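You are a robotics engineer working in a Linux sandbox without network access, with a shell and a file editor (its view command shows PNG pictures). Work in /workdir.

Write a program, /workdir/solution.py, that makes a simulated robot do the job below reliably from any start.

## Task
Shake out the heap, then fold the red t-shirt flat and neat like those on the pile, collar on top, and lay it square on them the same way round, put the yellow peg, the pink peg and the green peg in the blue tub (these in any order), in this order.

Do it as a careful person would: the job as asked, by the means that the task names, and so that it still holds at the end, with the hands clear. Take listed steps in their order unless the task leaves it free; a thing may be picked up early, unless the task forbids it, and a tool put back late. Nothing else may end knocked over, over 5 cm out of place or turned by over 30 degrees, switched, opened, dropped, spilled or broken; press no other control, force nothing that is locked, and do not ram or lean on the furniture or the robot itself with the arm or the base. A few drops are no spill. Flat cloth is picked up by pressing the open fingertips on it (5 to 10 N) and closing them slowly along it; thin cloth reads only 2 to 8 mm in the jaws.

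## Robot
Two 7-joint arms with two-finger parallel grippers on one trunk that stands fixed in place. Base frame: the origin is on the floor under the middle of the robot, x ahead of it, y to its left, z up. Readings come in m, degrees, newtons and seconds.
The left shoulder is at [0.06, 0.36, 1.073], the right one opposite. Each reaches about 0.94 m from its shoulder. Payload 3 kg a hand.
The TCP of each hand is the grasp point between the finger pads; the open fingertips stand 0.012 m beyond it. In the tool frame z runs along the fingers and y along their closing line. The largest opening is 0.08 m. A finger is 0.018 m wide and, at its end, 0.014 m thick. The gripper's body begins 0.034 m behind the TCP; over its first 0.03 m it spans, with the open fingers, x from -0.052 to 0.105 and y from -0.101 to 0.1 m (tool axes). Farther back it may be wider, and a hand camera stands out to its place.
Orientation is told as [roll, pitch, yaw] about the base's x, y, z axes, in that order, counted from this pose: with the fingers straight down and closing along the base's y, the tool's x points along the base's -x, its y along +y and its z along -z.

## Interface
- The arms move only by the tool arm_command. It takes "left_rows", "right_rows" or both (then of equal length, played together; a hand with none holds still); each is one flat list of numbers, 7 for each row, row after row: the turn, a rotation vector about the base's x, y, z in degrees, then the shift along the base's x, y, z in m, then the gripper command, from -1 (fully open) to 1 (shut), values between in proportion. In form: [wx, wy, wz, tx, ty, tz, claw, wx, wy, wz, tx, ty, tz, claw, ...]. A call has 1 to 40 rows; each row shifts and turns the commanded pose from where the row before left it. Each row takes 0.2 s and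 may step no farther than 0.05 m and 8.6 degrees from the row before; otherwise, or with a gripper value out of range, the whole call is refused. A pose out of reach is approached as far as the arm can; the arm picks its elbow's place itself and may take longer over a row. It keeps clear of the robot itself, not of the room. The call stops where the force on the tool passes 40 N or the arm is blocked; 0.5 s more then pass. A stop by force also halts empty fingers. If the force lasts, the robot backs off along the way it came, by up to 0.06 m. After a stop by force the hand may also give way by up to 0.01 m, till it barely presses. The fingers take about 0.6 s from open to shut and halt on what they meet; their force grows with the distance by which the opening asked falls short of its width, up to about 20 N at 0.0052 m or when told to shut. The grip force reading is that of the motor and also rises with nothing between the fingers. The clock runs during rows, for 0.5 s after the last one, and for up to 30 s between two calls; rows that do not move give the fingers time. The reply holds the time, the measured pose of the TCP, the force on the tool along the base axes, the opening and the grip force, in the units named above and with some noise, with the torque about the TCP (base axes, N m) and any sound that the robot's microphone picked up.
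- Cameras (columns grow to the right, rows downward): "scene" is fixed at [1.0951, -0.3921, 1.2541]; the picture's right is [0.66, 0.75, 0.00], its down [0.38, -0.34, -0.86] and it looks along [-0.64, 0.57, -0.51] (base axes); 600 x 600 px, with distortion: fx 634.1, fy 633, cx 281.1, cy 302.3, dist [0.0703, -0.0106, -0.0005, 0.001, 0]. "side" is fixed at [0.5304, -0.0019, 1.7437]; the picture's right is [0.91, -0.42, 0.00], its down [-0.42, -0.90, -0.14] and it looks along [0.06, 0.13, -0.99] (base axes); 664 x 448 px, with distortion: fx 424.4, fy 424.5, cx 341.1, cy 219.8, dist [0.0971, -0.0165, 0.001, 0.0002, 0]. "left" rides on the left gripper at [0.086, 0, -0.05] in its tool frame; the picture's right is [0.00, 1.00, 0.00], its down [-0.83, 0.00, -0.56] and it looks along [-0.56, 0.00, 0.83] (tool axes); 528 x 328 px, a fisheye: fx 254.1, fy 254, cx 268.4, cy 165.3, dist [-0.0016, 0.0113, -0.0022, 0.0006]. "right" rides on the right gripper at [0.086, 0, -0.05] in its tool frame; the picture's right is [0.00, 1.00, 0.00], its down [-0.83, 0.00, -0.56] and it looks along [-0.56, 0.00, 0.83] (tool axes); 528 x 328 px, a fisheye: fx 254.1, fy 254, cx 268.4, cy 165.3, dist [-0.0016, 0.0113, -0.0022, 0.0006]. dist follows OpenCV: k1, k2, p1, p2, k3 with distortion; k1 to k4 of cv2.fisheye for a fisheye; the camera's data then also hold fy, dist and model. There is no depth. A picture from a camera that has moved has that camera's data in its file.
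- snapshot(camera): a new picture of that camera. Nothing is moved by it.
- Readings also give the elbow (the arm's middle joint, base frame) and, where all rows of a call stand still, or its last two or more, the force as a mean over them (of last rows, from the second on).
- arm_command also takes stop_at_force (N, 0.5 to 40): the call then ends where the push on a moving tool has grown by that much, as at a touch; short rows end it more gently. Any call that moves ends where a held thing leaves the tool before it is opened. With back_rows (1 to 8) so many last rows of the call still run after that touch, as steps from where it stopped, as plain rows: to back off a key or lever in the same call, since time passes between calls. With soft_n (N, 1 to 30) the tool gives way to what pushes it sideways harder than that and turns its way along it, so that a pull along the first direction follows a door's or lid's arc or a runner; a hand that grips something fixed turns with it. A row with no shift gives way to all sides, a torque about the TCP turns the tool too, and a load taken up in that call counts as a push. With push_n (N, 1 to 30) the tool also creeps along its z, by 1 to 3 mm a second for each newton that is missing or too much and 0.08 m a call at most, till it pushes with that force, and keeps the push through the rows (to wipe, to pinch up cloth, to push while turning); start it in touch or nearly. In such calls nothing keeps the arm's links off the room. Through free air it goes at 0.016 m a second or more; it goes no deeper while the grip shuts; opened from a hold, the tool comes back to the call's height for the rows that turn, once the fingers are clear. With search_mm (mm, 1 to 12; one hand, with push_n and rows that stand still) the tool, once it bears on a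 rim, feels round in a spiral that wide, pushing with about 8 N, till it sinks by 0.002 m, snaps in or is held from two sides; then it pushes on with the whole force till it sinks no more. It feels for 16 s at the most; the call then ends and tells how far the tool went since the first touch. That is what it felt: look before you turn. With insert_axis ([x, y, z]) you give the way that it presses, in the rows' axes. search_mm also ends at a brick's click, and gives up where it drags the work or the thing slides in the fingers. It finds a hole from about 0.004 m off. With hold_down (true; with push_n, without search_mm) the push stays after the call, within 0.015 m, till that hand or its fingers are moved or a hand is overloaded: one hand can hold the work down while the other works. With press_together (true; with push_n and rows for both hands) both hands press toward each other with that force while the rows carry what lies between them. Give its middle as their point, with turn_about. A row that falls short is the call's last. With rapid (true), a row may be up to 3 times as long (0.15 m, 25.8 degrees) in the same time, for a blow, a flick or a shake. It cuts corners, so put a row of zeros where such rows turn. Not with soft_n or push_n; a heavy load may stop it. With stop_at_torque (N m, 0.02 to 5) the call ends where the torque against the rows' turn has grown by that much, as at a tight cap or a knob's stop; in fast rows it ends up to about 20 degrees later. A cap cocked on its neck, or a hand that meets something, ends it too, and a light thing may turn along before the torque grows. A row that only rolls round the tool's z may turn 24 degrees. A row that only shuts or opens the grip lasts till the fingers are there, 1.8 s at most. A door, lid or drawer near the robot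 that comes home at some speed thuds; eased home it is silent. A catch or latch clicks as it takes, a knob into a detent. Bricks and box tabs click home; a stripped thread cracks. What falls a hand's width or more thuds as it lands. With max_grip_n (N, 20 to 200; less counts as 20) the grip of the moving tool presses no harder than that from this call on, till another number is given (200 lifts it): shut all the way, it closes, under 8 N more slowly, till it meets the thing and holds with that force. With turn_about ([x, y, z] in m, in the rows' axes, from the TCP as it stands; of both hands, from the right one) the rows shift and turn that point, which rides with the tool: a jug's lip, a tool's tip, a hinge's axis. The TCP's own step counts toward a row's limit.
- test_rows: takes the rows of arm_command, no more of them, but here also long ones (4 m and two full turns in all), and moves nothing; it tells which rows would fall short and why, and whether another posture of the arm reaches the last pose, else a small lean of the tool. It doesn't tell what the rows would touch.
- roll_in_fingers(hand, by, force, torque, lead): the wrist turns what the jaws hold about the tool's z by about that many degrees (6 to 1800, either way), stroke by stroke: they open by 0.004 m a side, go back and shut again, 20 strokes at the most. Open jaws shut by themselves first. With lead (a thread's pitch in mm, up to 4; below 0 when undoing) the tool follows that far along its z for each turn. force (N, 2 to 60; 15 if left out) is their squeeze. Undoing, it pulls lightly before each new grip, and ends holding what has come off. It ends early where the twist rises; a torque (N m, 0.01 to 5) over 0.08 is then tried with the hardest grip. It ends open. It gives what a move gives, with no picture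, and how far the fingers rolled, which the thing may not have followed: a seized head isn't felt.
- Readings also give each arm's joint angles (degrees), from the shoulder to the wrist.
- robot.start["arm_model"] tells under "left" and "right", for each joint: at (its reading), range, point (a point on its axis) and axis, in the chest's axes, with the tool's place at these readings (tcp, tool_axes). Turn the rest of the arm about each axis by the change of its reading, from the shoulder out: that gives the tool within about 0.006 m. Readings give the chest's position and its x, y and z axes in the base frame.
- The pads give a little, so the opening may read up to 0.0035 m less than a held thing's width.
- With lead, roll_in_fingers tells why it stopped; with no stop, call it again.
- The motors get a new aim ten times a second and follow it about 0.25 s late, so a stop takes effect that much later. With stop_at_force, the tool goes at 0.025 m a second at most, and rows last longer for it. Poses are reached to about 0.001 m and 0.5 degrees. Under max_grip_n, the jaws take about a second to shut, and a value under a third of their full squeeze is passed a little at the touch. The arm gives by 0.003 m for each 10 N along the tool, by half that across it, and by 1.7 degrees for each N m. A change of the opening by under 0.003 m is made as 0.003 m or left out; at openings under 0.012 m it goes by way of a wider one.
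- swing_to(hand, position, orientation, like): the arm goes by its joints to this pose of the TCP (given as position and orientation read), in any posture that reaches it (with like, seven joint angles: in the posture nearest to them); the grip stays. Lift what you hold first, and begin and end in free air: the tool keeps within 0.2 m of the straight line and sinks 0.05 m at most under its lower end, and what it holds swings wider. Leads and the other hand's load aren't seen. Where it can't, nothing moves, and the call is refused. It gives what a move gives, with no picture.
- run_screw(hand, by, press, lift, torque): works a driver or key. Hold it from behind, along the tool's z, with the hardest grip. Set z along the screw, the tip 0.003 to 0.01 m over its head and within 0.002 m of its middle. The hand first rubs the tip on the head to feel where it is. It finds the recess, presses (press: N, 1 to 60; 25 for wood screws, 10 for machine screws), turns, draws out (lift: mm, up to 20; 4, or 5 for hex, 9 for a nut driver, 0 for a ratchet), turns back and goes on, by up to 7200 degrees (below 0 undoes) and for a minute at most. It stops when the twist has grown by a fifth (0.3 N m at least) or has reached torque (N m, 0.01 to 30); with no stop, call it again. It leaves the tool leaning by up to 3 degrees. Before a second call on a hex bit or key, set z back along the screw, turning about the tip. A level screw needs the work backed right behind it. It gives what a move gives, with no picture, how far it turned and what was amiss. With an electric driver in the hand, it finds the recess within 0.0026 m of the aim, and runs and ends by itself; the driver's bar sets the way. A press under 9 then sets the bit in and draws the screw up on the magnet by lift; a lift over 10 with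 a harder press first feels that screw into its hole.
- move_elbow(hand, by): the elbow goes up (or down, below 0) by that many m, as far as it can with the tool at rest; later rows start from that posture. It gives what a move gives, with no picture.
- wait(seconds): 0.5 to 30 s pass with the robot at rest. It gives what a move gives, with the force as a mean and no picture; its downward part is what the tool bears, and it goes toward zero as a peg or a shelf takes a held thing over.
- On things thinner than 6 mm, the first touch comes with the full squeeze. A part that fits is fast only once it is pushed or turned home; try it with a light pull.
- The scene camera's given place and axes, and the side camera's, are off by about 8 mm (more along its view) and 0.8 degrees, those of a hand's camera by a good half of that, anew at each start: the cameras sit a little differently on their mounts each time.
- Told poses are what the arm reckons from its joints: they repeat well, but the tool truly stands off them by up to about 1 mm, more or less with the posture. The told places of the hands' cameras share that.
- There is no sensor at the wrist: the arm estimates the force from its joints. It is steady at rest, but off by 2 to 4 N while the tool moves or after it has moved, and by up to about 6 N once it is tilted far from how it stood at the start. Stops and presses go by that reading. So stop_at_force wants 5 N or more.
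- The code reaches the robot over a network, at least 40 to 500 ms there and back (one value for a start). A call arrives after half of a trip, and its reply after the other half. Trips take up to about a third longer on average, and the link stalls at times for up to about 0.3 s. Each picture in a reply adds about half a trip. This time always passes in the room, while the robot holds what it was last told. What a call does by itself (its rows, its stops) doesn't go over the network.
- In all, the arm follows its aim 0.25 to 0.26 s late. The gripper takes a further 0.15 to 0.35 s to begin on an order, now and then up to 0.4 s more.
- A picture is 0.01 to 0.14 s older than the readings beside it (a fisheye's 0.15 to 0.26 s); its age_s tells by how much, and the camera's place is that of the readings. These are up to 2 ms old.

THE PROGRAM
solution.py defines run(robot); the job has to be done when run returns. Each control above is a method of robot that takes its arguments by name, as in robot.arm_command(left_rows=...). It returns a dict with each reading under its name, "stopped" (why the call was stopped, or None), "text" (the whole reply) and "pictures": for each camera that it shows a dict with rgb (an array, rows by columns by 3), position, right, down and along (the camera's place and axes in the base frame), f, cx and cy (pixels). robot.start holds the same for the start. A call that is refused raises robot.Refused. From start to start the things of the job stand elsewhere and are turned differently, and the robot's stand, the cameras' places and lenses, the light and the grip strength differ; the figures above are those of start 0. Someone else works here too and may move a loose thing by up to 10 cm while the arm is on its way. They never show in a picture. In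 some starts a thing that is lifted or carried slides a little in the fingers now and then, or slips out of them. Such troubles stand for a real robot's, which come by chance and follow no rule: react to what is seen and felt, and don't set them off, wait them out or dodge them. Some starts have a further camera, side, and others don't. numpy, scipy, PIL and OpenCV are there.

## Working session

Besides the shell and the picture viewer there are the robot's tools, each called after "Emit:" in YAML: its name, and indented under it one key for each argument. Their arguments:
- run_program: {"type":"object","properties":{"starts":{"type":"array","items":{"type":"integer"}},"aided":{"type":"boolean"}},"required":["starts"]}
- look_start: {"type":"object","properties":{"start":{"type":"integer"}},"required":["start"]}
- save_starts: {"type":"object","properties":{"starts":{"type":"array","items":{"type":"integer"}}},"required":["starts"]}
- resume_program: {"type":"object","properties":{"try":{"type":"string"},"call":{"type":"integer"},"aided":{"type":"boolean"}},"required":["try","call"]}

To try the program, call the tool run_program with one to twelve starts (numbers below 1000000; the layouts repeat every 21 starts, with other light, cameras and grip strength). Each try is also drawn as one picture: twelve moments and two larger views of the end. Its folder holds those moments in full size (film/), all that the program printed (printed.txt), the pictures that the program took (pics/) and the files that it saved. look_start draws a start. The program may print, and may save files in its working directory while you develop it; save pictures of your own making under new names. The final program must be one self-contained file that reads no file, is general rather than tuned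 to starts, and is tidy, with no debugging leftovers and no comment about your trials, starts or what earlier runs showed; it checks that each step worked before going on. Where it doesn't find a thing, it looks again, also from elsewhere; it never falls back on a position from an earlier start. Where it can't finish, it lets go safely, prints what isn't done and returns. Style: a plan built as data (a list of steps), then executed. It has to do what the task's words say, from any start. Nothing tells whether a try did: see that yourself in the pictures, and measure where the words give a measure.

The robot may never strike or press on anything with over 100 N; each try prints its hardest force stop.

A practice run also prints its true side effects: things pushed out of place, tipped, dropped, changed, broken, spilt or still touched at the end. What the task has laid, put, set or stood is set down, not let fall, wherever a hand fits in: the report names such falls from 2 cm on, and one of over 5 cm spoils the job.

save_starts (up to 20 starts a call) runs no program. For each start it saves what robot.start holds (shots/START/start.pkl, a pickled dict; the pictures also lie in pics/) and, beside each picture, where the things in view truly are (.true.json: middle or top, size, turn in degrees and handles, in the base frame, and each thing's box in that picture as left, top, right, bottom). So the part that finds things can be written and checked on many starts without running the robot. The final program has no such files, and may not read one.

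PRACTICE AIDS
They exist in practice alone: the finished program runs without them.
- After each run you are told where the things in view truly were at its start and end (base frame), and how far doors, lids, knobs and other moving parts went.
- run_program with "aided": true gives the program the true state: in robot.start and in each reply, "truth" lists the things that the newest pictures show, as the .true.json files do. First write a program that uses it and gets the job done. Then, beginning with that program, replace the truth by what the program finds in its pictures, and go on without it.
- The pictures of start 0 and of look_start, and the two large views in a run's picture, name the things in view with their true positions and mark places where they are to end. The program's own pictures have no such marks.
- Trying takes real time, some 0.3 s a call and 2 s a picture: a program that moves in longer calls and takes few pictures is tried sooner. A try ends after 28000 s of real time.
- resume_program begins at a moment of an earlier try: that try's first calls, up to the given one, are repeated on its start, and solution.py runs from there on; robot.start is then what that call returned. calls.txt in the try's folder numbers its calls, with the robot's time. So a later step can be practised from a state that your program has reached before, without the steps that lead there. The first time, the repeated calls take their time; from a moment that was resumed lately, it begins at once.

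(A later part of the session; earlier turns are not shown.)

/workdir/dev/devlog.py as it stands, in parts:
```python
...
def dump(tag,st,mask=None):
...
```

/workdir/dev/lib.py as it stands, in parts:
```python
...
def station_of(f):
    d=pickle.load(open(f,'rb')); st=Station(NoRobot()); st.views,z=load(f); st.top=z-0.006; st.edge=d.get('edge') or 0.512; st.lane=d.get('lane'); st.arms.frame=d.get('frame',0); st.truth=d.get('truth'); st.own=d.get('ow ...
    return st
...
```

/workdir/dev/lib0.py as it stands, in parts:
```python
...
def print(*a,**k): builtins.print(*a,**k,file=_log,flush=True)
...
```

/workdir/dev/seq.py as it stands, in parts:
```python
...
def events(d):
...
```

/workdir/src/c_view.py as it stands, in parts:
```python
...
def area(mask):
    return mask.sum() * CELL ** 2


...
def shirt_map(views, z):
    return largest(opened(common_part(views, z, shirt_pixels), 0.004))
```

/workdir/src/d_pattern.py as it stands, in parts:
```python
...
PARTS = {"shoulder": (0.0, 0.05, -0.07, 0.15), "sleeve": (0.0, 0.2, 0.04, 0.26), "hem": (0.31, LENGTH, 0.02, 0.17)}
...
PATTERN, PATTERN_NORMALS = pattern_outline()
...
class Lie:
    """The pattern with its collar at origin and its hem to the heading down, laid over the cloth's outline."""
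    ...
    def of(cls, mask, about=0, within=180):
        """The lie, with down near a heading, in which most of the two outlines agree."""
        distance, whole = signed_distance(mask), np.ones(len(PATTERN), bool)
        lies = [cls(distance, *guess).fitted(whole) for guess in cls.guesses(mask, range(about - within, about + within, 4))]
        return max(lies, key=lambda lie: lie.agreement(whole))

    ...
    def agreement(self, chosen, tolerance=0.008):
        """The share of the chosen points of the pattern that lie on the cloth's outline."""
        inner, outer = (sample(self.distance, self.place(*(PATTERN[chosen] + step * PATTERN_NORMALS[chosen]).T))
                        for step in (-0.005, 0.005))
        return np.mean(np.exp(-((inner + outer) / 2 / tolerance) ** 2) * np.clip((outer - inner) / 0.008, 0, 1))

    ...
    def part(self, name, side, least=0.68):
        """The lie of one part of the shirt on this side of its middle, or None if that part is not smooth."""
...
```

```bash
cd /workdir && cat src/g_pile.py src/h_pegs.py
```

```text
# ---------------------------------------------------------------------- pile
# The pile stands beyond the right hand's reach, and a folded shirt keeps its shape only in two
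# hands. So the pile is drawn nearer to take the shirt, and then pushed back to its place.
# A place of the pile is [x, y, heading of its collars].

PUSH_LEAN = 22                   # keeps the hand off the shirt, and the fingertips low on the bottom one
PUSH_STEP = 0.02
# The direction of a push is counted from that heading; offset is to the left of the pile's middle, and lean outward.
Push = collections.namedtuple("Push", "hand side offset gap lean", defaults=[FULL_GAP, 0.0])
PUSHES = [Push("left", 0, 0.0), Push("left", 0, -0.03), Push("right", 0, 0.0),
          Push("left", -90, -0.085, 0.0, 6.0), Push("left", -90, -0.085, 0.0, 16.0),
          *(Push(hand, 90, offset) for hand in HANDS for offset in (0.0, 0.02, 0.038))]
NEW_PUSH = 0.012                 # the cost of setting a hand to the pile; all costs are like metres off home
GYRATION = (PILE_SIZE ** 2).sum() / 12
FARTHEST = 0.9                   # from its shoulder, a hand still lays a packet down


def pile_map(at):
    return polygon(rim_points(at, PILE_SIZE))


def bare_pile_in(station, views):
    """The place of the pile with nothing on it, or None."""
    mask = largest(opened(footprint(views, station.top + 0.028, station.top + 0.04, lambda view: view.colour("green")), 0.02))
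    if not 0.7 < area(mask) / PILE_SIZE.prod() < 1.2:
        return None
    centre, angle, _ = rectangle(mask, 0.0 if station.pile is None else station.pile[2])
    return np.append(centre + 0.005 * towards(angle), angle)


def top_shirt_in(station, views):
    """The place of the red shirt on the pile, or None."""
    mask = shirt_map(views, station.top + PILE_HEIGHT + 0.018)
    if not 0.7 < area(mask) / PILE_SIZE.prod() < 1.4:
        return None
    centre, angle, _ = rectangle(mask, station.pile[2])
    return np.append(centre, angle)


def find_pile(station, near):
    """Look for the tub with the pegs beside it, and for the pile; chart them."""
    stacked = station.under_shirt is not None
    station.arms.move({"right": station.aside("right")}, gaps=dict.fromkeys(HANDS, FULL_GAP))
    look_for(station, "left", lambda views: tub_in(station, views), "tub",
             (station.edge + 0.16, station.lane[1] + 0.07), yaw=0.0, height=0.42)
    station.unchart("low things")
    station.chart("pegs", pegs_in(station, station.views, PEGS), PEG_HEIGHT)
    finder = top_shirt_in if stacked else bare_pile_in
    station.pile = look_for(station, "left", lambda views: finder(station, views), "pile", near, yaw=0.0, height=0.38)
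    if stacked:
        station.pile += station.under_shirt
    note('PILE', station.pile, truth('folded green t-shirt', station), truth('folded blue t-shirt', station))  #dev
    station.chart("pile", pile_map(station.pile), STACK_HEIGHT if stacked else PILE_HEIGHT)


def room_for_pile(station, *left_out):
    """A map of the distance from all else on the table."""
    return signed_distance(np.any([mask for name, (mask, _) in station.things.items() if name not in ("pile", *left_out)], axis=0))


def crowding(room, at):
    """A cost for the pile's being too near other things at these places."""
    near = np.maximum(0.012 - sample(room, rim_points(at, PILE_SIZE)).min(axis=-1), 0.0)
    return near + 50 * near ** 2


def from_home(station, at):
    """A cost for the pile's being left at these places."""
    away, turned = np.linalg.norm(at[..., :2] - station.home[:2], axis=-1), np.abs(at[..., 2] - station.home[2])
    return away + 5 * np.maximum(away - 0.025, 0) + 0.0005 * turned + 0.008 * np.maximum(turned - 17, 0)


def push_poses(station, push, at):
    """The poses with both fingertips against the pile at these places."""
    onward, across = towards(at[..., 2] + push.side), towards(at[..., 2] + push.side + 90)
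    cos, sin = towards(PUSH_LEAN)
    xy = at[..., :2] + across * push.offset - onward * (PILE_SIZE[abs(push.side) // 90] / 2 + 0.006 + TIP * sin)
    yaw = at[..., 2] + push.side - 180 * (push.hand == "left" and push.side == 90)
    z = station.top + 0.003 + TIP * cos + 0.009 * sin + 0.014 * np.radians(push.lean)
    return pose(xy, z, yaw, onward * PUSH_LEAN + towards(at[..., 2]) * push.lean)


def pushed(push, at):
    """The places that one step of a push can lead to, with its force anywhere between the fingertips."""
    turns = np.degrees(-(push.offset + np.linspace(-0.35, 0.35, 5) * push.gap) * PUSH_STEP / GYRATION)
    shifts = PUSH_STEP * towards(at[..., 2:] + push.side + turns / 2)
    return at[..., None, :] + np.insert(shifts, 2, turns, axis=-1)


class WaysHome:
    """For a grid of places of the pile, what it costs to push it home from there."""

    SPACING = np.array([0.01, 0.0125, 4.0])

    def __init__(self, station):
        heights = station.heights_without("pile", "packet")
        self.station, self.heights = station, (heights, cv2.erode(heights, disc(0.008)))
        self.corner = np.array([station.edge + 0.15, min(station.mid, 0.0) - 0.06, -40.0])
        ticks = map(np.arange, self.corner, station.home + (0.05, 0.06, 20.0), self.SPACING)
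        self.places = np.stack(np.meshgrid(*ticks, indexing="ij"), axis=-1)
        crowd = crowding(room_for_pile(station, "packet"), self.places)
        strains = {push: self.strain(push, self.places) + 0.5 * crowd for push in PUSHES}
        self.cost = from_home(station, self.places) + crowd
        self.with_hand = {push: self.cost + strains[push] for push in PUSHES}
        nexts = {push: pushed(push, self.places) for push in PUSHES}
        for _ in range(int(0.5 / PUSH_STEP)):
            for push in PUSHES:
                onward = self.onward(push, self.places, nexts[push]).min(axis=-1)
                self.with_hand[push] = strains[push] + np.minimum(self.cost, onward)
                self.cost = np.minimum(self.cost, self.with_hand[push] + NEW_PUSH)

    def value(self, table, at):
        return ndimage.map_coordinates(table, np.moveaxis((at - self.corner) / self.SPACING, -1, 0), order=1, cval=1.0)

    def strain(self, push, at):
        """A cost for the hand's being hardly within reach, or too near other things."""
        poses = push_poses(self.station, push, at)
        short = np.maximum(0.004 - self.station.arms.limb(push.hand, poses)[2], 0.0)
        near, nearer = (~self.station.clears(poses, heights) for heights in self.heights)
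        return np.minimum(200 * short ** 2, 0.3) + 0.01 * near + 0.2 * nearer

    def onward(self, push, at, nexts):
        return self.value(self.with_hand[push], nexts) + 0.0005 + 0.0002 * np.abs(nexts[..., 2] - at[..., 2:])

    def first_push(self, at):
        """The push to begin with and the places that it leads through, or None if none is worth its cost."""
        costs = {push: self.strain(push, at[None])[0] + self.onward(push, at, pushed(push, at)).min() for push in PUSHES}
        push, way = min(costs, key=costs.get), [at]
        if costs[push] + NEW_PUSH > from_home(self.station, at):
            return None
        while len(way) < 30:
            nexts = pushed(push, way[-1])
            onward = self.onward(push, way[-1], nexts)
            if len(way) > 1 and onward.min() > self.value(self.cost, way[-1][None])[0]:
                break
            way.append(nexts[onward.argmin()])
        return push, np.array(way)


def stacking_place(station):
    """A place of the pile that both hands reach, and from near which it can be pushed home."""
    ways = WaysHome(station)
    at = ways.places
    far = at[..., :2] + PACKET_WAY[0][0] * towards(at[..., 2])
    farthest = np.max([np.linalg.norm(far + CLAMP_SPAN / 2 * towards(at[..., 2] + 90 * SIDE[h]) - station.arms.shoulder(h)[:2], axis=-1)
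                       for h in HANDS], axis=0)
    costs = (ndimage.uniform_filter(ways.cost, 3) + 2 * crowding(room_for_pile(station), at) + 10 * np.maximum(farthest - FARTHEST, 0)
             + 0.0003 * np.abs(at[..., 2]) + (np.abs(at[..., 2]) > 22))
    note('SERIES', at.reshape(-1, 3)[costs.argmin()], [costs.min()], ways.cost.flat[costs.argmin()])  #dev
    return at.reshape(-1, 3)[costs.argmin()]


def drag_pile(station, goal):
    """Press both fingertips on the bare pile, and draw it round what is in the way."""
    arms, room, start = station.arms, room_for_pile(station), station.pile
    share = np.linspace(0, 1, 13)[:, None]
    bulges = np.array(list(itertools.product(np.arange(-0.08, 0.081, 0.01), np.arange(-0.08, 0.081, 0.02), (-12, -6, 0, 6, 12))))
    ways = start + (goal - start) * share + 4 * share * (1 - share) * bulges[:, None]
    way = ways[np.argmin(crowding(room, ways).sum(axis=1) + np.abs(bulges) @ (0.08, 0.08, 0.0003))]
    note('DRAG', way[[0, 6, -1]], crowding(room, way).max())  #dev
    for lean in range(12, 25, 4):
        poses = pose(way[:, :2] - 0.045 * towards(way[:, 2]), station.top + PILE_HEIGHT + TIP, way[:, 2], lean * towards(way[:, 2]))
        if arms.reaches("left", poses, 0.005).all():
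            break
    arms.move({"left": [shifted(poses[0], dz=0.08), shifted(poses[0], dz=0.012)]}, speed=(0.2, 0.08), gaps={"left": FULL_GAP})
    for push, rows in ((6, 10), (16, 4)):
        arms.jaws({"left": FULL_GAP}, wait_rows=rows, push_n=push)
    arms.move({"left": shifted(poses[1:], dz=arms.pose("left")[2] - poses[0, 2])}, speed=0.04, rest=1, push_n=16)
    arms.move({"left": shifted(arms.pose("left"), dz=0.08)})


def fetch_pile(station):
    """Draw the pile past the tub, till both hands can lay the packet on it."""
    station.chart("packet", opened(station.shirt, 0.01), 0.035)
    find_pile(station, (station.edge + 0.35, station.lane[1] + 0.12) if station.pile is None else station.pile[:2])
    if station.home is None:
        station.home = station.pile
    goal = stacking_place(station)
    for _ in range(4):
        off = station.pile - goal
        if np.hypot(*off[:2]) < 0.02 and abs(off[2]) < 5 and None not in packet_way(station, station.pile[:2], station.pile[2], PILE_HEIGHT):
            station.unchart("packet")
            return station.look()
        drag_pile(station, goal - np.append(0.008 * unit(off[:2]) + 0.005 * towards(goal[2]), 0.0))
        station.pile = goal
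        find_pile(station, goal[:2])
    raise Trouble("the pile can't be brought within reach")


def is_packet(station):
    """The packet's middle, heading and the level that it lies on, if it is whole; or None."""
    on_pile = station.pile is not None and station.shirt.any() and np.linalg.norm(middle(station.shirt) - station.pile[:2]) < 0.07
    shape = packet_shape(station, PILE_HEIGHT * on_pile)
    return (*shape, PILE_HEIGHT * on_pile) if shape and abs(wrap(shape[1])) < 35 else None


def stack(station):
    """Lift the packet by its fold and lay it on the pile."""
    centre, collar, size, level = is_packet(station)
    at = station.pile
    way = packet_way(station, at[:2], at[2], PILE_HEIGHT)
    lift_packet(station, centre - towards(collar) * (size[0] / 2 - 0.018), collar, level, 0.05, 4.0,
                (at[:2] + 0.06 * towards(at[2]), at[2], PILE_HEIGHT + 0.285))
    lay_packet(station, way)
    station.arms.move({"right": station.aside("right")}, gaps={"right": FULL_GAP})
    station.shirt = shirt_map(station.look_over("left", at[:2], 0.0, 0.4), station.top + PILE_HEIGHT + 0.018)
    shot(station, 'stacked')  #dev
    note('STACKED', at, _spy[0].truth.get('small red t-shirt'), truth('folded green t-shirt', station))  #dev
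    shape = packet_shape(station, PILE_HEIGHT)
    if shape is None:
        raise Trouble("the shirt has lost its shape")
    own = (outline(opened(station.shirt, 0.01)) - at[:2]) @ turn(at[2])[:2, :2]
    edges = np.array([own.max(axis=0), -own.min(axis=0)]) - PILE_SIZE / 2
    note('EDGES', edges.ravel())  #dev
    if np.abs(edges).max() > 0.023 or abs(wrap(shape[1] - at[2])) > 12:
        raise Trouble("the shirt does not lie square on the pile")
    station.under_shirt = at - top_shirt_in(station, station.views)
    station.chart("pile", pile_map(at), STACK_HEIGHT)


def push_pile(station, push, way):
    """Set a hand against the pile, and push it through these places."""
    arms, hand, poses = station.arms, push.hand, push_poses(station, push, way)
    note('SLIDE', hand, push.side, poses[0], poses[-1], 'goal', way[-1])  #dev
    before, after = (shifted(poses[k], *np.minimum(-0.02 * towards(way[k, 2] + push.side), (0, 1))) for k in (0, -1))
    if not (station.leaves_room(hand, before) and station.leaves_room(hand, after)):
        arms.move({OTHER[hand]: station.aside(OTHER[hand])})
    arms.move({hand: [shifted(before, dx=-0.03, dz=0.16), shifted(before, dz=0.08), shifted(before, dz=0.012), before]},
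              speed=(0.22, 0.2, 0.1, 0.03), gaps={hand: push.gap})
    arms.move({hand: [*poses, after, shifted(after, dx=-0.02, dz=0.14)]}, speed=[0.055] * (len(way) + 1) + [0.15])
    station.pile = way[-1]


def return_pile(station):
    """Push the pile round the tub to where it stood."""
    for _ in range(7):
        find_pile(station, station.pile[:2])
        push = from_home(station, station.pile) > 2 * NEW_PUSH and WaysHome(station).first_push(station.pile)
        if not push:
            break
        push_pile(station, *push)
    if np.linalg.norm(station.pile[:2] - station.home[:2]) > 0.046 or abs(station.pile[2] - station.home[2]) > 27:
        raise Trouble("the pile is not back in its place")


def clear_lane(station):
    """Get the shirt off the pile and the pile home, if it has been fetched, and chart the lane."""
    arms = station.arms
    if station.pile is not None and np.linalg.norm(station.pile[:2] - station.home[:2]) > 0.04:
        near_pile = station.shirt & grown(pile_map(station.pile), 0.02)
        if area(near_pile) > 0.0005:
            places = MAP_XY[opened(station.shirt, 0.015)]
            xy = places[np.linalg.norm(places - middle(station.shirt) + (0.03, 0.02), axis=1).argmin()]
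            arms.move({"left": station.aside("left")})
            pinch_ends(station, {"right": (arms.leaning("right", xy, station.top + sample(station.heights, [xy])[0] + 0.025, 90.0), 90.0)}, 0.07)
            place = np.array([station.edge + 0.12, station.lane[0] + 0.13])
            arms.move({"right": [holding(station, "right", *way) for way in ((xy, 0.45), (place, 0.45), (place, 0.06))]}, speed=0.15)
            release(station, ["right"])
        return_pile(station)
    station.find_lane()


# ---------------------------------------------------------------------- pegs

# Where each peg goes: how far along the tub from its middle, and how much higher than it lay on the table.
PEGS = {"yellow": (0.02, 0.008), "pink": (-0.02, 0.008), "green": (0.0, 0.024)}
PEG_HEIGHT = 0.018
PEG_GAP = 0.04                   # the jaws' opening on the way down to a peg


def nearest_hand(station, xy):
    return min(HANDS, key=lambda h: np.linalg.norm(xy - station.arms.shoulder(h)[:2]))


def tub_in(station, views):
    """Middle and heading of the tub's long side, or None; charts it."""
    blue = footprint(views, station.top + 0.002, station.top + TUB_HEIGHT,
                     lambda view: ndimage.binary_fill_holes(view.colour("blue")))
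    mask = largest(opened(blue, 0.025))
    if not 0.75 < area(mask) / TUB_SIZE.prod() < 1.25:
        return None
    centre, angle, size = rectangle(mask, 0.0)
    note('TUB', centre, angle, size, truth('blue tub', station))  #dev
    station.chart("tub", mask, TUB_HEIGHT)
    return centre, angle if size[0] > size[1] else angle + 90


def peg_in(station, views, colour):
    """The map of this peg, or None."""
    z = station.top + 0.6 * PEG_HEIGHT
    cloth = grown(opened(common_part(views, z, lambda view: shirt_pixels(view) | view.colour("green")), 0.022), 0.025)
    mask = common_part(views, z, lambda view: view.colour(colour)) & (MAP_XY[..., 0] > station.edge - 0.03)
    found = [m for m in pieces(grown(mask, 0.004)) if 0.0008 < area(m) < 0.006 and cloth[m].mean() < 0.6]
    return max((m for m in found if 0.04 < rectangle(m, 0.0)[2].max() < 0.13), key=area, default=None)


def pegs_in(station, views, colours):
    """The map of those of these pegs that show."""
    pegs = [peg_in(station, views, colour) for colour in colours]
    return np.any([np.zeros(MAP_XY.shape[:2], bool), *(peg for peg in pegs if peg is not None)], axis=0)


def look_for(station, hand, finder, what, near, yaw=None, height=0.33):
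    """Look at a place, then from other sides of it, till the finder gives something."""
    for *shift, higher in ((0, 0, 0), (0, 0.12, 0.1), (0, -0.15, 0.1), (0.1, 0, 0.1)):
        found = finder(station.look_over(hand, np.add(near, shift), -90 * SIDE[hand] if yaw is None else yaw, height + higher))
        if found is not None:
            return found
    raise Trouble(f"the {what} is not to be seen")


def peg_grasp(station, hand, peg, others):
    """The pose that takes a peg across its middle, or as near to that as its neighbours allow."""
    centre, axis, _ = rectangle(peg, long_axis(peg))
    room = signed_distance(others | (station.heights > 0) & ~grown(peg, 0.004))
    options = []
    for along in (0.0, -0.01, 0.01, -0.02, 0.02, -0.028, 0.028):
        xy = centre + along * towards(axis)
        fingers = xy + np.outer((-1, 1), towards(axis + 90)) * (PEG_GAP / 2 + 0.007)
        crowding = max(0.0, 0.016 - sample(room, fingers).min())
        options += [(cost + 30 * abs(along) + 200 * crowding, p)
                    for cost, p in station.grasp_poses(hand, xy, station.top + TIP + 0.005, axis, 15, 12)]
    if not options:
        raise Trouble("no hand fits round the peg")
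    return min(options, key=lambda option: option[0])[1]


def pick_peg(station, hand, colour, peg):
    """Take the peg, aiming again from close above it; returns the pose and how far off its middle that is."""
    arms, top = station.arms, station.top
    crowd = pegs_in(station, station.views, set(PEGS) - {colour})
    p = peg_grasp(station, hand, peg, crowd)
    for _ in range(3):
        arms.move({hand: at_height(p, top + 0.14)}, rest=1)
        station.views = [station.view(hand)]
        dump('hover', station)  #dev
        peg = peg_in(station, station.views, colour)
        if peg is None:
            raise Trouble("it has gone from where it lay")
        aimed, p = p, peg_grasp(station, hand, peg, crowd)
        if np.linalg.norm(p[:2] - aimed[:2]) < 0.015:
            break
    arms.move({hand: [at_height(p, top + 0.11), shifted(p, dz=0.025)]}, gaps={hand: PEG_GAP}, speed=0.12)
    if arms.feel(hand, p) > 0.006:
        raise Trouble("the fingers met something on the way down")
    arms.jaws({hand: 0.0})
    if arms.opening(hand) < 0.006:
        raise Trouble("the fingers closed on nothing")
    return p, (p[:2] - rectangle(peg, 0.0)[0]) @ towards(p[3])


def lower_peg(station, hand, grasp, off_middle, tub, spot):
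    """Set the held peg down across the tub, so far along it and above its floor as spot says."""
    arms, top, (centre, angle) = station.arms, station.top, tub
    yaw = arms.unwound(hand, centre, wrap(angle + 90, -70 * SIDE[hand], 180))
    p = pose(centre + spot[0] * towards(angle) + off_middle * towards(yaw), grasp[2] + spot[1], yaw,
             turn(yaw - grasp[3])[:2, :2] @ grasp[4:])
    while not station.clears(p):
        p[2] += 0.002
    way = [at_height(grasp, top + 0.09), at_height(p, top + 0.09), at_height(p, top + 0.073)]
    arms.move({hand: way}, speed=0.12)
    if arms.opening(hand) < 0.006:
        raise Trouble("it slipped out of the fingers")
    if arms.feel(hand, p) > 0.028:
        arms.move({hand: [way[1], way[0], shifted(grasp, dz=0.004)]}, speed=0.1)
        raise Trouble("it met the tub's rim")
    arms.jaws({hand: arms.opening(hand) + 0.009})


def shows_in_tub(station, tub, colour):
    inside = (np.abs((MAP_XY - tub[0]) @ turn(tub[1])[:2, :2]) < TUB_SIZE / 2 - 0.004).all(axis=-1)
    return area(inside & common_part(station.views, station.top + 0.025, lambda view: view.colour(colour))) > 0.0001


def put_peg(station, colour):
    arms = station.arms
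    tub = np.array([station.edge + 0.12, station.lane[1] + 0.08]), 0.0
    hand = nearest_hand(station, tub[0])
    arms.move({OTHER[hand]: station.aside(OTHER[hand]), hand: at_height(arms.pose(hand), station.top + 0.33)},
              gaps={hand: FULL_GAP})
    for _ in range(7):
        tub = look_for(station, hand, lambda views: tub_in(station, views), "tub", tub[0] + (0.0, 0.05))
        peg = peg_in(station, station.views, colour)
        if shows_in_tub(station, tub, colour) and (peg is None or np.linalg.norm(middle(peg) - tub[0]) < 0.05):
            return
        if peg is None:
            peg = look_for(station, hand, lambda views: peg_in(station, views, colour), colour + " peg", tub[0] + (0.0, 0.15))
        note('PEG', colour, rectangle(peg, long_axis(peg)), truth(colour + ' peg', station))  #dev
        if np.linalg.norm(middle(peg) - tub[0]) < 0.045:
            return
        try:
            lower_peg(station, hand, *pick_peg(station, hand, colour, peg), tub, PEGS[colour])
        except Trouble as trouble:
            print(f"The {colour} peg needs another go: {trouble}")
            arms.jaws({hand: min(arms.opening(hand) + 0.012, PEG_GAP)})
        arms.move({hand: at_height(arms.pose(hand), station.top + 0.12)})
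        arms.gap[hand] = FULL_GAP
    raise Trouble(f"the {colour} peg is not in the tub")
```

View /workdir/dev/m.jpg

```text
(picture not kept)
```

```bash
cd /workdir && cp -r src old/src_041 && cat dev/sub.py dev/lib.py dev/dry.py dev/lays.py dev/seq.py
```

```text
def sub(f,a,b,n=1):
    f='/workdir/src/'+f if not f.startswith('/') else f
    s=open(f).read(); assert s.count(a)>=1,(f,a); open(f,'w').write(s.replace(a,b) if n==0 else s.replace(a,b,n))
def cut(f,a,b,new):
    """replace from the start of a up to (not including) b"""
    f='/workdir/src/'+f; s=open(f).read(); i=s.index(a); k=len(s) if b is None else s.index(b,i+1); open(f,'w').write(s[:i]+new+s[k:])
import pickle,glob,re,os,time
for _f in sorted(glob.glob('/workdir/src/[a-y]_*.py')): exec(compile(open(_f).read(),_f,'exec'))
np.set_printoptions(precision=3,suppress=True,linewidth=200)
def note(*a): pass
def dump(*a): pass
def truth(*a): pass
def shot(*a): pass
def load(f,frame=0):
    d=pickle.load(open(f,'rb')); vs=[]
    for p,c in zip(d['views'],d['clear']):
        v=View(p,d.get('frame',frame)); v.clear=np.unpackbits(c)[:v.clear.size].reshape(v.clear.shape)>0; vs.append(v)
    return vs,d['z']
class NoRobot:
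    start={h+'_finger_gap':0.08 for h in HANDS}
def station_of(f):
    d=pickle.load(open(f,'rb')); st=Station(NoRobot()); st.views,z=load(f); st.top=z-0.006; st.edge=d.get('edge') or 0.512; st.lane=d.get('lane'); st.arms.frame=d.get('frame',0); st.truth=d.get('truth'); st.own=d.get('own')
    return st
def top(views,z):
    acc=np.zeros((*MAP_XY.shape[:2],3)); W=np.zeros(MAP_XY.shape[:2])+1e-9
    for v in views:
        rgb,c=v.from_above(z,v.picture['rgb'],v.clear); w=c/(np.linalg.norm(MAP_XY-v.position[:2],axis=2)**2+0.05)**6
        acc+=rgb*w[...,None]; W+=w
    return np.ascontiguousarray((acc/W[...,None]).astype(np.uint8)[...,::-1])
def sheet(ims,cols,out='/workdir/dev/m.jpg'):
    ims=list(ims)
    while len(ims)%cols: ims.append(np.zeros_like(ims[0]))
    cv2.imwrite(out,np.vstack([np.hstack(ims[i:i+cols]) for i in range(0,len(ims),cols)]))
"""kinematic dry run of the cloth and pile steps on the charted layouts, with made-up shirt shapes"""
exec(open('/workdir/dev/lib.py').read())
import sys
VERB=os.environ.get('V','').split(',')
def note(*a):
    if a[0].strip() in VERB: print('      ',*a)
class _S:
    truth={}
    def own(s): return None
_spy=[_S()]
def rect_map(c,a,s): return polygon(rim_points(np.r_[c[:2],a],np.array(s[:2])))
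def chart_of(n): return pickle.load(open(sorted(glob.glob(f'/workdir/runs/03[2-3]_start{n}/chart.pkl'))[-1],'rb'))
class Kin(Arms):
    def pose(s,h): return s.at[h].copy()
    def opening(s,h): return 0.004 if s.gap[h]==0 else s.gap[h]
    def jaws(s,gaps,**k): s.gap.update(gaps)
    def move(s,ways,speed=0.22,gaps=None,rest=0,**o):
        s.gap.update(gaps or {}); ways={h:[s.at[h],*np.atleast_2d(w)] for h,w in ways.items()}
        if o.get('stop_at_force')==5: ways={h:[w[0],shifted(w[0],dy=SIDE[h]*(s.span-(s.at['left'][1]-s.at['right'][1]))/2)] for h,w in ways.items()}
        bad={}
        for i in range(len(next(iter(ways.values())))-1):
            for t in np.linspace(0,1,7)[1:]:
                for h,w in ways.items():
                    p=s.at[h]=w[i]+(w[i+1]-w[i])*t; sp=s.limb(h,p)[2]
                    if sp<-0.008: bad['reach '+h]=min(bad.get('reach '+h,(0,)),(round(sp,3),i,tuple(p.round(2))))
                    tw=-SIDE[h]*(p[3]-s.bearing(h,p))
                    if not -100<tw<190: bad['twist '+h]=(round(tw),i)
                    u=p[:3]+UNDERSIDE@tool_axes(p).T; u=np.vstack([u,[p[:3]+tool_axes(p)@(0,k*(s.gap[h]/2+0.007),TIP-0.003) for k in(-1,1)]])
                    c=(u[:,2]-s.st.top-sample(s.true,u)*1.0)[sample(s.true,u)>0.01]
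                    if len(c) and c.min()<0 and not s.sliding: bad['hit '+h]=min(bad.get('hit '+h,(0,)),(round(c.min(),3),i,tuple(p.round(2))))
                r=s.room_between(s.at)
                if r<-0.006: bad['room']=min(bad.get('room',(0,)),(round(r,3),i,t))
        if bad:
            import traceback; print('    !',[f.name for f in traceback.extract_stack()[-4:-1]],str(bad).replace('np.float64',''))
        return False
def setup(n):
    d=chart_of(n); st=Station(NoRobot()); st.arms=a=Kin(NoRobot()); a.st=st; a.frame=d['frame']; a.span=0.5; a.sliding=False
    st.edge,st.lane,st.top=d['edge'],d['lane'],d['top']; st.T={k:(turn(-a.frame)@t['centre'],t.get('yaw',0)-a.frame,t['size']) for k,t in d['truth'].items() if 'size' in t and 'centre' in t}
    s0=station_of(glob.glob(f'/workdir/runs/03[2-3]_start{n}/v02*.pkl')[0]); s0.shirt=shirt_map(s0.views,s0.top+0.006); s0.lane=middle(s0.shirt)[1]+np.array([-.3,.3]); s0.chart_sides(*s0.views)
    for k,v in s0.things.items(): st.chart(k,*v)
    st.heap=s0.shirt; st.lane=s0.lane
    a.true=np.max([rect_map(*st.T[k])*np.float32(h) for k,h in(('washing basket',.09),('blue tub',.05),('folded green t-shirt',.042)) if k in st.T],axis=0)
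    a.at={h:st.lookout(h) for h in HANDS}
    def look(hands=HANDS): a.move({h:st.lookout(h) for h in hands},gaps=dict.fromkeys(hands,FULL_GAP))
    st.look=look
    return st
def shape(origin,down,cut=None):
    half=np.array(CORNERS); c=np.vstack([half,half[::-1]*(1,-1)])
    if cut: c=cut(c)
    m=np.zeros(MAP_XY.shape[:2],np.uint8); return cv2.fillPoly(m,[np.round(cell_of(Lie(None,origin,down).place(*c.T))).astype(np.int32)],1)>0
def print_on(st,level=0): return st.chest
def flat(st,x,y,down,up):
    st.shirt=shape((x,y),down); st.chest=(np.linalg.norm(MAP_XY-Lie(None,(x,y),down).place(.15,0),axis=2)<0.03)&up
def attempt(f,*a):
    try: return f(*a)
    except Trouble as e: print('    TROUBLE',f.__name__,e)
def cloth(st,rng):
    a=st.arms; st.holds={'left':-90,'right':90}; a.gap={h:0.0 for h in HANDS}; a.at=abreast(st,np.array([st.edge+.14,st.mid]),0.4,0.1); a.span=0.5
    keep0=st.look; lay_across(st,'right')
    c=a.at['left'][:2]-0.205*towards(90+SLANT); o=c+towards(SLANT)*(0.42-0.275)+rng.normal(0,0.006,2)
    st.shirt=shape(o,180+SLANT,lambda c:np.maximum(c,(0.14,-9)))&(MAP_XY[...,0]>0.4); st.chest=st.shirt&False
    hem=open_hem(st)
    if hem: attempt(take,st,'right',nearness(hem.place(LENGTH + 0.03, HALF_WIDTH + 0.03)), 0.04, hem.down + 180 + DIAGONAL)
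    else: print('    no hem')
    for free in ('left','right'):
        a.gap={h:0.0 for h in HANDS}; a.span=0.49; a.at=abreast(st,np.array([st.edge+.14,st.mid]),0.4,0.1) if free=='right' else a.at; lay_across(st,free)
        held=OTHER[free]; c=a.at[held][:2]-0.2*towards(90+SLANT)*SIDE[held]+0.01*towards(SLANT); down=SLANT-52.8+rng.normal(8,5)
        o=c-turn(down)[:2,:2]@(0.265,0.047)+rng.normal(0,0.006,2)
        st.shirt=shape(o,down)&((MAP_XY-c)@towards(SLANT)<0.01); st.chest=st.shirt&(rng.random()<0.5); a.span=0.36
        if free_shoulder(st): attempt(spread,st)
        else: print('    no shoulder',down)
    for up,x,side in((False,0.15,1),(True,0.16,1),(True,0.235,-1)):
        y=a.lay[0]+0.404-a.lay[1]/2+rng.normal(0,0.008); flat(st,st.edge+x+rng.normal(0,0.01),y,-90+rng.normal(0,4),up)
        if side<0: st.shirt&=MAP_XY[...,0]<st.edge+x+0.16
        else: st.shirt&=MAP_XY[...,0]>st.edge+x-0.16
        a.at={h:st.lookout(h) for h in HANDS}
        if not up:
            a.span=0.36; keep=st.look
            def look(hands=HANDS): keep(hands); st.shirt=st.shirt&False
            st.look=look; attempt(face_up,st); st.look=keep
        elif fold_line(st) is None: print('    no fold line',side,y)
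        else: a.span=0.38; attempt(fold_sides,st)
    try: c=strip_place(st)
    except Trouble: return
    globals()['strip_shape']=lambda st:(c+rng.normal(0,0.006,2),65+rng.normal(0,2),STRIP_SIZE); attempt(fold_in_half,st)
_note=note
def note(*a):
    if a[0]=='LAY': cur.arms.lay=a[1:3]
    if a[0]=='PACKET PLACE': cur.packet=a[1]
    _note(*a)
if __name__=='__main__':
  for n in map(int,sys.argv[1:]):
    cur=st=setup(n); print(n,'lane',st.lane,'edge %.3f top %.3f frame %.1f'%(st.edge,st.top,st.arms.frame)); cloth(st,np.random.default_rng(n))
exec(open('/workdir/dev/seq.py').read().split("if __name__")[0])
run,key,lo,hi,cols,k=sys.argv[1],sys.argv[2],int(sys.argv[3]),int(sys.argv[4]),int(sys.argv[5]),float(sys.argv[6]); P=[]
for d in sorted(glob.glob(f'/workdir/runs/{run}*'),key=lambda d:int(d.split('start')[1])):
    P+=[b for b in events(d) if b[3]==key and b[4]]
print(len(P))
sheet([cv2.resize(zoom(*e[:3]),None,fx=k,fy=k,interpolation=cv2.INTER_AREA) for e in P[lo:hi]],cols)
"""seq.py cols  run_dir:first-last ... : zoomed looks with the pinches that follow each"""
exec(open('/workdir/dev/lib.py').read())
import sys
K=0.00135; HH,WW=330,400
def zoom(f,marks=(),text=''):
    st=station_of(f); z=st.top+0.008; c=np.array([st.edge+0.195,np.mean(st.lane)])
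    g=np.stack(np.meshgrid((HH/2-np.arange(HH))*K+c[0],(WW/2-np.arange(WW))*K+c[1],indexing='ij'),-1)
    acc=np.zeros((HH,WW,3)); W=np.zeros((HH,WW))+1e-12
    for v in st.views:
        uv=v.pixel(np.dstack([g,np.full((HH,WW),z)])).astype(np.float32)
        w=cv2.remap(v.clear.astype(np.float32),uv,None,cv2.INTER_LINEAR)+1e-4
        w=w/(np.linalg.norm(g-v.position[:2],axis=2)**2+0.05)**6
        acc+=cv2.remap(v.picture['rgb'],uv,None,cv2.INTER_CUBIC)*w[...,None]; W+=w
    im=(acc/W[...,None])[...,::-1]
    im=np.clip(im+2.2*(cv2.GaussianBlur(im,(0,0),1.2)-cv2.GaussianBlur(im,(0,0),9)),0,255).astype(np.uint8).copy()
    px=lambda p: tuple(int(x) for x in ((HH/2,WW/2)-(np.array(p[:2])-c)/K)[::-1])
    if st.own is not None:
        for k,p in enumerate(st.own): cv2.circle(im,px(p),4,(255,255,0) if k<2 else (0,255,0),1)
    for h,xy,yaw in marks:
        xy=(turn(-st.arms.frame)@xy)[:2]; d=towards(yaw-st.arms.frame+90)*0.02; cv2.line(im,px(xy-d),px(xy+d),(255,255,255) if h=='L' else (0,0,0),2)
    cv2.putText(im,f.split('/')[-2][4:]+'/'+f.split('/')[-1][:3]+' '+text,(3,13),0,0.45,(0,255,255),1); return im
def events(d):
    out=[]; step=''; pend=''
    for l in open(d+'/log.txt'):
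        if l.startswith('STEP'): step=l.split()[1]
        if l.startswith('HANG'): pend+=' H%.2f'%float(l.split()[1])
        if l.startswith('DUMP'): out.append([d+'/'+l.split()[1]+'.pkl',[],step+pend,step,bool(pend)]); pend=''
        if "'push_n'" in l and out:
            for h,a,b in re.findall(r' ([LR])\[([^]]*)\]\[([^]]*)\]',l): out[-1][1].append((h,np.array(a.split(),float),float(b.split()[2])))
    return out
if __name__=='__main__':
    ims=[]
    for a in sys.argv[2:]:
        d,r=a.split(':'); lo,hi=map(int,r.split('-')) if '-' in r else (int(r),int(r))
        ims+=[zoom(*e[:3]) for e in events('/workdir/runs/'+d.replace('_','_start')) if lo<=int(e[0].split('/')[-1][1:].split('_')[0])<=hi]
    sheet(ims,int(sys.argv[1]))
```

```bash
cd /workdir && cat > dev/t_cls.py <<'EOF'
exec(open('/workdir/dev/seq.py').read().split("if __name__")[0])
run=sys.argv[1]; P=[]; R=[]
for d in sorted(glob.glob(f'/workdir/runs/{run}*'),key=lambda d:int(d.split('start')[1])):
    P+=[b for b in events(d) if b[3]=='shake' and b[4]]
def chosen(name,side):
    top, bottom, inner, outer = PARTS[name]; down, out = PATTERN[:, 0], PATTERN[:, 1] * side
    return (down > top - 1e-6) & (down < bottom + 1e-6) & (out > inner) & (out < outer)
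def score(lie,name,side):
    p=lie.part(name,side,least=0.0); return 0 if p is None else p.agreement(chosen(name,side))
whole=np.ones(len(PATTERN),bool)
for e in P:
    st=station_of(e[0]); m=shirt_map(st.views,st.top+0.006); r=dict(f=e[0],e=e,area=area(m))
    if area(m)>0.03:
        c=Lie.of(m,172,32); r['cc']=(c.agreement(whole),score(c,'hem',-1),score(c,'hem',1))
        for k,s in(('n',-1),('m',1)):
            l=Lie.of(m,-8+38*s,20); r[k]=(l.agreement(whole),score(l,'sleeve',s),score(l,'shoulder',s),l.down)
    R.append(r); print(len(R)-1,e[0].split('/')[-2][4:],e[0].split('/')[-1][:3],e[2],'A%.3f'%r['area'],*[f"{k}{np.round(r[k],2)}" for k in('cc','n','m') if k in r],flush=True)
pickle.dump(R,open('/workdir/dev/cls.pkl','wb'))
EOF
time python3 dev/t_cls.py 041
```

```text
0 start0 v06 shake H0.50 A0.105 cc[0.27 0.95 0.39] n[  0.21   0.16   0.45 -54.87] m[ 0.43  0.91  0.92 33.34]
1 start0 v08 shake H0.40 A0.073 cc[0.24 0.31 0.94] n[  0.35   0.96   0.95 -50.08] m[ 0.2   0.13  0.   27.05]
2 start0 v14 shake H0.49 A0.105 cc[0.28 0.98 0.  ] n[  0.21   0.03   0.   -66.32] m[ 0.42  0.95  0.94 37.92]
3 start0 v16 shake H0.43 A0.087 cc[0.22 0.33 0.95] n[  0.4    0.96   0.93 -43.26] m[ 0.23  0.19  0.   22.08]
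4 start0 v23 shake H0.41 A0.063 cc[0.24 0.6  0.84] n[  0.17   0.03   0.   -28.34] m[ 0.18  0.12  0.   41.42]
5 start0 v25 shake H0.38 A0.070 cc[0.2  0.41 0.98] n[  0.19   0.67   0.41 -36.78] m[ 0.13  0.03  0.25 47.61]
6 start0 v27 shake H0.45 A0.058 cc[0.26 0.6  0.94] n[  0.17   0.03   0.   -55.53] m[0.18 0.   0.25 9.39]
7 start0 v29 shake H0.48 A0.087 cc[0.29 0.95 0.39] n[  0.15   0.     0.19 -64.01] m[ 0.37  0.95  0.92 36.93]
8 start0 v31 shake H0.48 A0.100 cc[0.25 0.32 0.91] n[  0.42   0.94   0.95 -55.49] m[ 0.27  0.18  0.42 37.36]
9 start1 v06 shake H0.40 A0.047 cc[0.16 0.7  0.  ] n[  0.12   0.47   0.63 -57.01] m[0.16 0.53 0.   6.16]
10 start1 v08 shake H0.51 A0.097 cc[0.27 0.92 0.45] n[  0.19   0.     0.32 -35.55] m[ 0.38  0.9   0.96 32.49]
11 start1 v10 shake H0.48 A0.099 cc[0.24 0.36 0.93] n[  0.38   0.93   0.92 -52.76] m[0.2  0.   0.47 8.14]
12 start1 v17 shake H0.40 A0.054 cc[0.18 0.   0.  ] n[  0.2    0.03   0.   -46.58] m[ 0.2   0.    0.21 16.35]
13 start1 v19 shake H0.45 A0.063 cc[0.19 0.   0.  ] n[  0.18   0.03   0.   -44.75] m[ 0.2   0.05  0.21 11.57]
14 start1 v21 shake H0.47 A0.079 cc[0.25 0.71 0.57] n[  0.18   0.2    0.66 -53.46] m[ 0.22  0.69  0.69 47.14]
15 start1 v23 shake H0.24 A0.028
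16 start1 v28 shake H0.42 A0.106 cc[0.4  0.94 0.99] n[  0.26   0.8    0.58 -37.36] m[ 0.27  0.82  0.57 21.49]
17 start1 v29 shake H0.51 A0.087 cc[0.24 0.4  0.89] n[  0.34   0.93   0.87 -44.64] m[ 0.18  0.65  0.56 12.13]
18 start1 v35 shake H0.45 A0.059 cc[0.18 0.   0.  ] n[  0.21   0.03   0.   -58.62] m[ 0.16  0.54  0.61 44.83]
19 start1 v37 shake H0.49 A0.094 cc[0.26 0.92 0.4 ] n[  0.19   0.35   0.48 -32.98] m[ 0.4   0.93  0.94 32.96]
20 start1 v39 shake H0.48 A0.097 cc[0.23 0.4  0.97] n[  0.36   0.93   0.89 -54.51] m[ 0.17  0.12  0.   21.16]
21 start2 v06 shake H0.46 A0.105 cc[0.5  0.96 0.95] n[  0.23   0.82   0.58 -34.43] m[ 0.36  0.03  0.   -4.98]
22 start2 v07 shake H0.53 A0.084 cc[0.26 0.   0.94] n[  0.38   0.93   0.92 -55.52] m[ 0.17  0.    0.19 47.02]
23 start2 v30 shake H0.49 A0.085 cc[0.28 0.98 0.  ] n[  0.18   0.16   0.   -47.35] m[ 0.3   0.87  0.91 44.99]
24 start2 v32 shake H0.47 A0.099 cc[0.22 0.33 0.94] n[  0.38   0.88   0.95 -48.13] m[ 0.21  0.16  0.   19.19]
25 start4 v06 shake H0.49 A0.060 cc[0.17 0.   0.  ] n[  0.18   0.03   0.   -56.77] m[ 0.16  0.    0.21 10.28]
26 start4 v08 shake H0.50 A0.092 cc[0.27 0.92 0.  ] n[  0.19   0.35   0.48 -33.85] m[ 0.43  0.95  0.94 33.84]
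27 start4 v10 shake H0.49 A0.079 cc[0.26 0.33 0.92] n[  0.28   0.88   0.97 -61.79] m[ 0.2   0.25  0.6  49.78]
28 start4 v19 shake H0.47 A0.070 cc[0.19 0.91 0.35] n[  0.17   0.16   0.62 -50.77] m[ 0.25  0.82  0.76 39.94]
29 start4 v21 shake H0.42 A0.102 cc[0.51 0.98 0.99] n[  0.24   0.81   0.57 -30.36] m[ 0.36  0.03  0.   -3.52]
30 start4 v22 shake H0.52 A0.075 cc[0.28 0.   0.96] n[  0.36   0.91   0.85 -61.23] m[ 0.17  0.21  0.   25.98]
31 start4 v32 shake H0.45 A0.080 cc[0.25 0.32 0.98] n[  0.31   0.86   0.94 -59.4 ] m[ 0.17  0.    0.65 43.4 ]
32 start4 v38 shake H0.49 A0.087 cc[0.23 0.84 0.5 ] n[  0.18   0.14   0.   -48.28] m[ 0.36  0.87  0.9  29.47]
33 start4 v40 shake H0.46 A0.081 cc[0.25 0.3  0.95] n[  0.4    0.97   0.9  -62.13] m[ 0.14  0.2   0.   36.01]
34 start5 v06 shake H0.44 A0.100 cc[0.23 0.35 0.98] n[  0.44   0.93   0.96 -46.19] m[ 0.25  0.36  0.   17.75]
35 start5 v14 shake H0.39 A0.076 cc[0.15 0.   0.  ] n[  0.19   0.16   0.48 -34.44] m[ 0.2   0.29  0.57 23.26]
36 start5 v16 shake H0.45 A0.109 cc[0.4  0.91 0.99] n[  0.24   0.82   0.57 -34.07] m[ 0.26  0.8   0.59 23.16]
37 start5 v17 shake H0.50 A0.086 cc[0.21 0.35 0.92] n[  0.4    0.84   0.93 -54.83] m[ 0.21  0.16  0.   33.56]
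38 start5 v23 shake H0.46 A0.066 cc[0.18 0.   0.  ] n[  0.15   0.03   0.   -55.09] m[0.19 0.03 0.19 6.61]
39 start5 v25 shake H0.44 A0.095 cc[0.24 0.89 0.44] n[  0.19   0.17   0.   -51.24] m[ 0.45  0.87  0.96 44.15]
40 start5 v27 shake H0.49 A0.104 cc[0.24 0.   0.96] n[  0.4    0.89   0.97 -49.44] m[ 0.24  0.17  0.   39.92]
41 start5 v34 shake H0.36 A0.063 cc[0.18 0.   0.79] n[  0.2    0.     0.76 -64.79] m[0.15 0.13 0.   4.09]
42 start5 v36 shake H0.41 A0.106 cc[0.44 0.93 0.97] n[  0.24   0.8    0.58 -29.38] m[ 0.27  0.78  0.59 25.82]
43 start5 v37 shake H0.48 A0.092 cc[0.27 0.38 0.98] n[  0.37   0.93   0.85 -47.59] m[0.18 0.63 0.58 8.59]
44 start7 v06 shake H0.46 A0.093 cc[0.21 0.95 0.43] n[  0.22   0.3    0.   -31.55] m[ 0.45  0.89  0.96 31.98]
45 start7 v08 shake H0.49 A0.096 cc[0.23 0.35 0.92] n[  0.4    0.92   0.94 -49.91] m[ 0.23  0.16  0.   37.36]
46 start10 v06 shake H0.43 A0.103 cc[0.46 0.98 0.95] n[  0.27   0.8    0.62 -41.82] m[ 0.24  0.76  0.6  22.44]
47 start10 v07 shake H0.45 A0.068 cc[0.18 0.   0.56] n[  0.24   0.78   0.66 -50.21] m[ 0.15  0.16  0.22 13.43]
48 start10 v09 shake H0.52 A0.100 cc[0.25 0.39 0.93] n[  0.38   0.93   0.92 -46.79] m[ 0.22  0.17  0.   41.85]
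49 start10 v34 shake H0.40 A0.088 cc[0.24 0.83 0.36] n[  0.19   0.     0.51 -38.01] m[ 0.36  0.87  0.89 22.99]
50 start10 v36 shake H0.40 A0.076 cc[0.18 0.   0.  ] n[  0.21   0.09   0.36 -30.45] m[ 0.17  0.03  0.   34.21]
51 start10 v38 shake H0.48 A0.088 cc[0.23 0.41 0.97] n[  0.33   0.93   0.86 -40.08] m[ 0.18  0.12  0.   36.34]
52 start12 v06 shake H0.48 A0.104 cc[0.48 0.97 0.97] n[  0.3    0.82   0.56 -39.9 ] m[ 0.25  0.63  0.57 24.01]
53 start12 v07 shake H0.53 A0.082 cc[0.24 0.41 0.94] n[  0.35   0.88   0.78 -54.85] m[0.17 0.27 0.   7.41]
54 start12 v09 shake H0.53 A0.099 cc[0.22 0.26 0.9 ] n[  0.4    0.94   0.98 -49.04] m[ 0.21  0.12  0.   28.22]
55 start12 v35 shake H0.41 A0.082 cc[0.19 0.82 0.  ] n[  0.18   0.36   0.   -31.59] m[ 0.2   0.    0.74 36.27]
56 start12 v37 shake H0.47 A0.086 cc[0.24 0.34 0.94] n[  0.4    0.94   0.91 -44.64] m[ 0.18  0.14  0.   28.53]
57 start12 v44 shake H0.47 A0.062 cc[0.24 0.33 0.89] n[  0.3    0.83   0.76 -72.44] m[ 0.16  0.03  0.   47.31]
58 start12 v46 shake H0.50 A0.088 cc[0.24 0.35 0.92] n[  0.33   0.96   0.83 -40.42] m[ 0.19  0.16  0.   47.67]
59 start12 v48 shake H0.53 A0.086 cc[0.21 0.   0.08] n[  0.33   0.94   0.96 -45.73] m[ 0.17  0.12  0.   34.81]
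60 start13 v06 shake H0.39 A0.101 cc[0.4  0.95 0.86] n[  0.27   0.76   0.58 -46.26] m[ 0.23  0.75  0.58 21.01]
61 start13 v07 shake H0.39 A0.077 cc[0.19 0.19 0.82] n[  0.33   0.86   0.69 -48.68] m[0.17 0.03 0.3  7.24]
62 start13 v09 shake H0.47 A0.083 cc[0.24 0.33 0.96] n[  0.4    0.95   0.92 -51.68] m[ 0.18  0.17  0.   37.31]
63 start13 v15 shake H0.43 A0.095 cc[0.45 0.98 0.98] n[  0.24   0.83   0.58 -41.61] m[ 0.22  0.76  0.59 17.62]
64 start13 v16 shake H0.47 A0.067 cc[0.15 0.   0.  ] n[  0.21   0.54   0.   -46.99] m[ 0.17  0.03  0.   35.16]
65 start13 v18 shake H0.48 A0.070 cc[0.2  0.41 0.95] n[  0.34   0.96   0.96 -36.72] m[ 0.17  0.06  0.   37.71]
66 start13 v24 shake H0.48 A0.105 cc[0.47 0.8  0.92] n[  0.21   0.57   0.56 -41.58] m[ 0.36  0.03  0.   -6.58]
67 start13 v25 shake H0.53 A0.077 cc[0.22 0.4  0.93] n[  0.29   0.87   0.86 -62.5 ] m[ 0.17  0.    0.19 39.92]
68 start15 v06 shake H0.50 A0.107 cc[0.3  0.94 0.  ] n[  0.21   0.15   0.45 -55.38] m[ 0.41  0.87  0.83 33.62]
69 start15 v08 shake H0.45 A0.104 cc[0.23 0.34 0.94] n[  0.44   0.94   0.97 -45.57] m[ 0.28  0.16  0.   43.53]
70 start15 v19 shake H0.43 A0.068 cc[0.26 0.5  0.83] n[  0.24   0.75   0.62 -69.67] m[ 0.18  0.    0.   14.85]
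71 start15 v21 shake H0.47 A0.097 cc[0.25 0.33 0.92] n[  0.43   0.93   0.92 -45.74] m[ 0.23  0.18  0.   42.82]
72 start18 v06 shake H0.52 A0.102 cc[0.27 0.96 0.4 ] n[  0.2    0.42   0.   -29.96] m[ 0.42  0.95  0.95 38.9 ]
73 start18 v08 shake H0.51 A0.106 cc[0.22 0.3  0.89] n[  0.41   0.9    0.83 -47.89] m[ 0.24  0.16  0.   39.76]
74 start18 v10 shake H0.53 A0.089 cc[0.22 0.   0.94] n[  0.37   0.91   0.95 -43.22] m[ 0.18  0.11  0.   32.82]
75 start18 v17 shake H0.46 A0.081 cc[0.23 0.   0.98] n[  0.32   0.92   0.82 -55.9 ] m[ 0.21  0.15  0.42 47.02]
76 start18 v19 shake H0.53 A0.093 cc[0.25 0.36 0.95] n[  0.35   0.94   0.84 -43.99] m[ 0.2   0.16  0.   39.31]
77 start18 v25 shake H0.45 A0.104 cc[0.48 0.99 0.92] n[  0.25   0.8    0.58 -37.25] m[ 0.24  0.86  0.67 20.42]
78 start18 v26 shake H0.49 A0.075 cc[0.24 0.37 0.86] n[  0.28   0.77   0.73 -56.42] m[ 0.16  0.19  0.   29.19]
79 start18 v28 shake H0.47 A0.096 cc[0.23 0.39 0.91] n[  0.44   0.93   0.82 -51.11] m[ 0.22  0.16  0.   36.5 ]
80 start18 v30 shake H0.52 A0.091 cc[0.25 0.34 0.94] n[  0.39   0.96   0.95 -48.38] m[ 0.19  0.13  0.   33.18]
81 start18 v36 shake H0.49 A0.058 cc[0.15 0.69 0.53] n[  0.15   0.65   0.5  -78.32] m[0.14 0.   0.2  7.17]
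82 start18 v38 shake H0.54 A0.092 cc[0.25 0.9  0.43] n[  0.19   0.2    0.   -25.71] m[ 0.43  0.9   0.95 33.19]
83 start18 v40 shake H0.51 A0.087 cc[0.26 0.32 0.92] n[  0.41   0.94   0.96 -57.89] m[ 0.2   0.21  0.43 37.56]
84 start20 v06 shake H0.37 A0.062 cc[0.24 0.9  0.66] n[  0.17   0.     0.22 -52.4 ] m[ 0.19  0.8   0.6  39.51]
85 start20 v08 shake H0.48 A0.091 cc[0.26 0.85 0.39] n[  0.21   0.2    0.   -24.25] m[ 0.41  0.87  0.83 34.95]
86 start20 v13 shake H0.46 A0.092 cc[0.24 0.   0.93] n[  0.42   0.93   0.94 -46.37] m[ 0.19  0.34  0.55 21.31]
87 start20 v20 shake H0.45 A0.073 cc[0.22 0.43 0.93] n[  0.17   0.03   0.   -45.21] m[ 0.24  0.16  0.61 41.6 ]
88 start20 v22 shake H0.44 A0.066 cc[0.2  0.62 0.54] n[  0.18   0.03   0.   -42.85] m[ 0.25  0.38  0.73 44.51]
89 start20 v24 shake H0.47 A0.100 cc[0.41 0.84 0.94] n[  0.26   0.76   0.61 -36.65] m[ 0.22  0.78  0.59 22.59]
90 start20 v25 shake H0.51 A0.068 cc[0.17 0.   0.  ] n[  0.27   0.     0.76 -56.47] m[ 0.16  0.03  0.   42.9 ]
91 start20 v27 shake H0.50 A0.087 cc[0.21 0.37 0.89] n[  0.39   0.92   0.79 -46.09] m[ 0.21  0.15  0.   36.93]
92 start20 v29 shake H0.51 A0.081 cc[0.21 0.   0.08] n[  0.32   0.94   0.94 -40.16] m[ 0.18  0.12  0.   36.54]
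real	1m10.231s
user	1m9.677s
sys	0m0.856s
```

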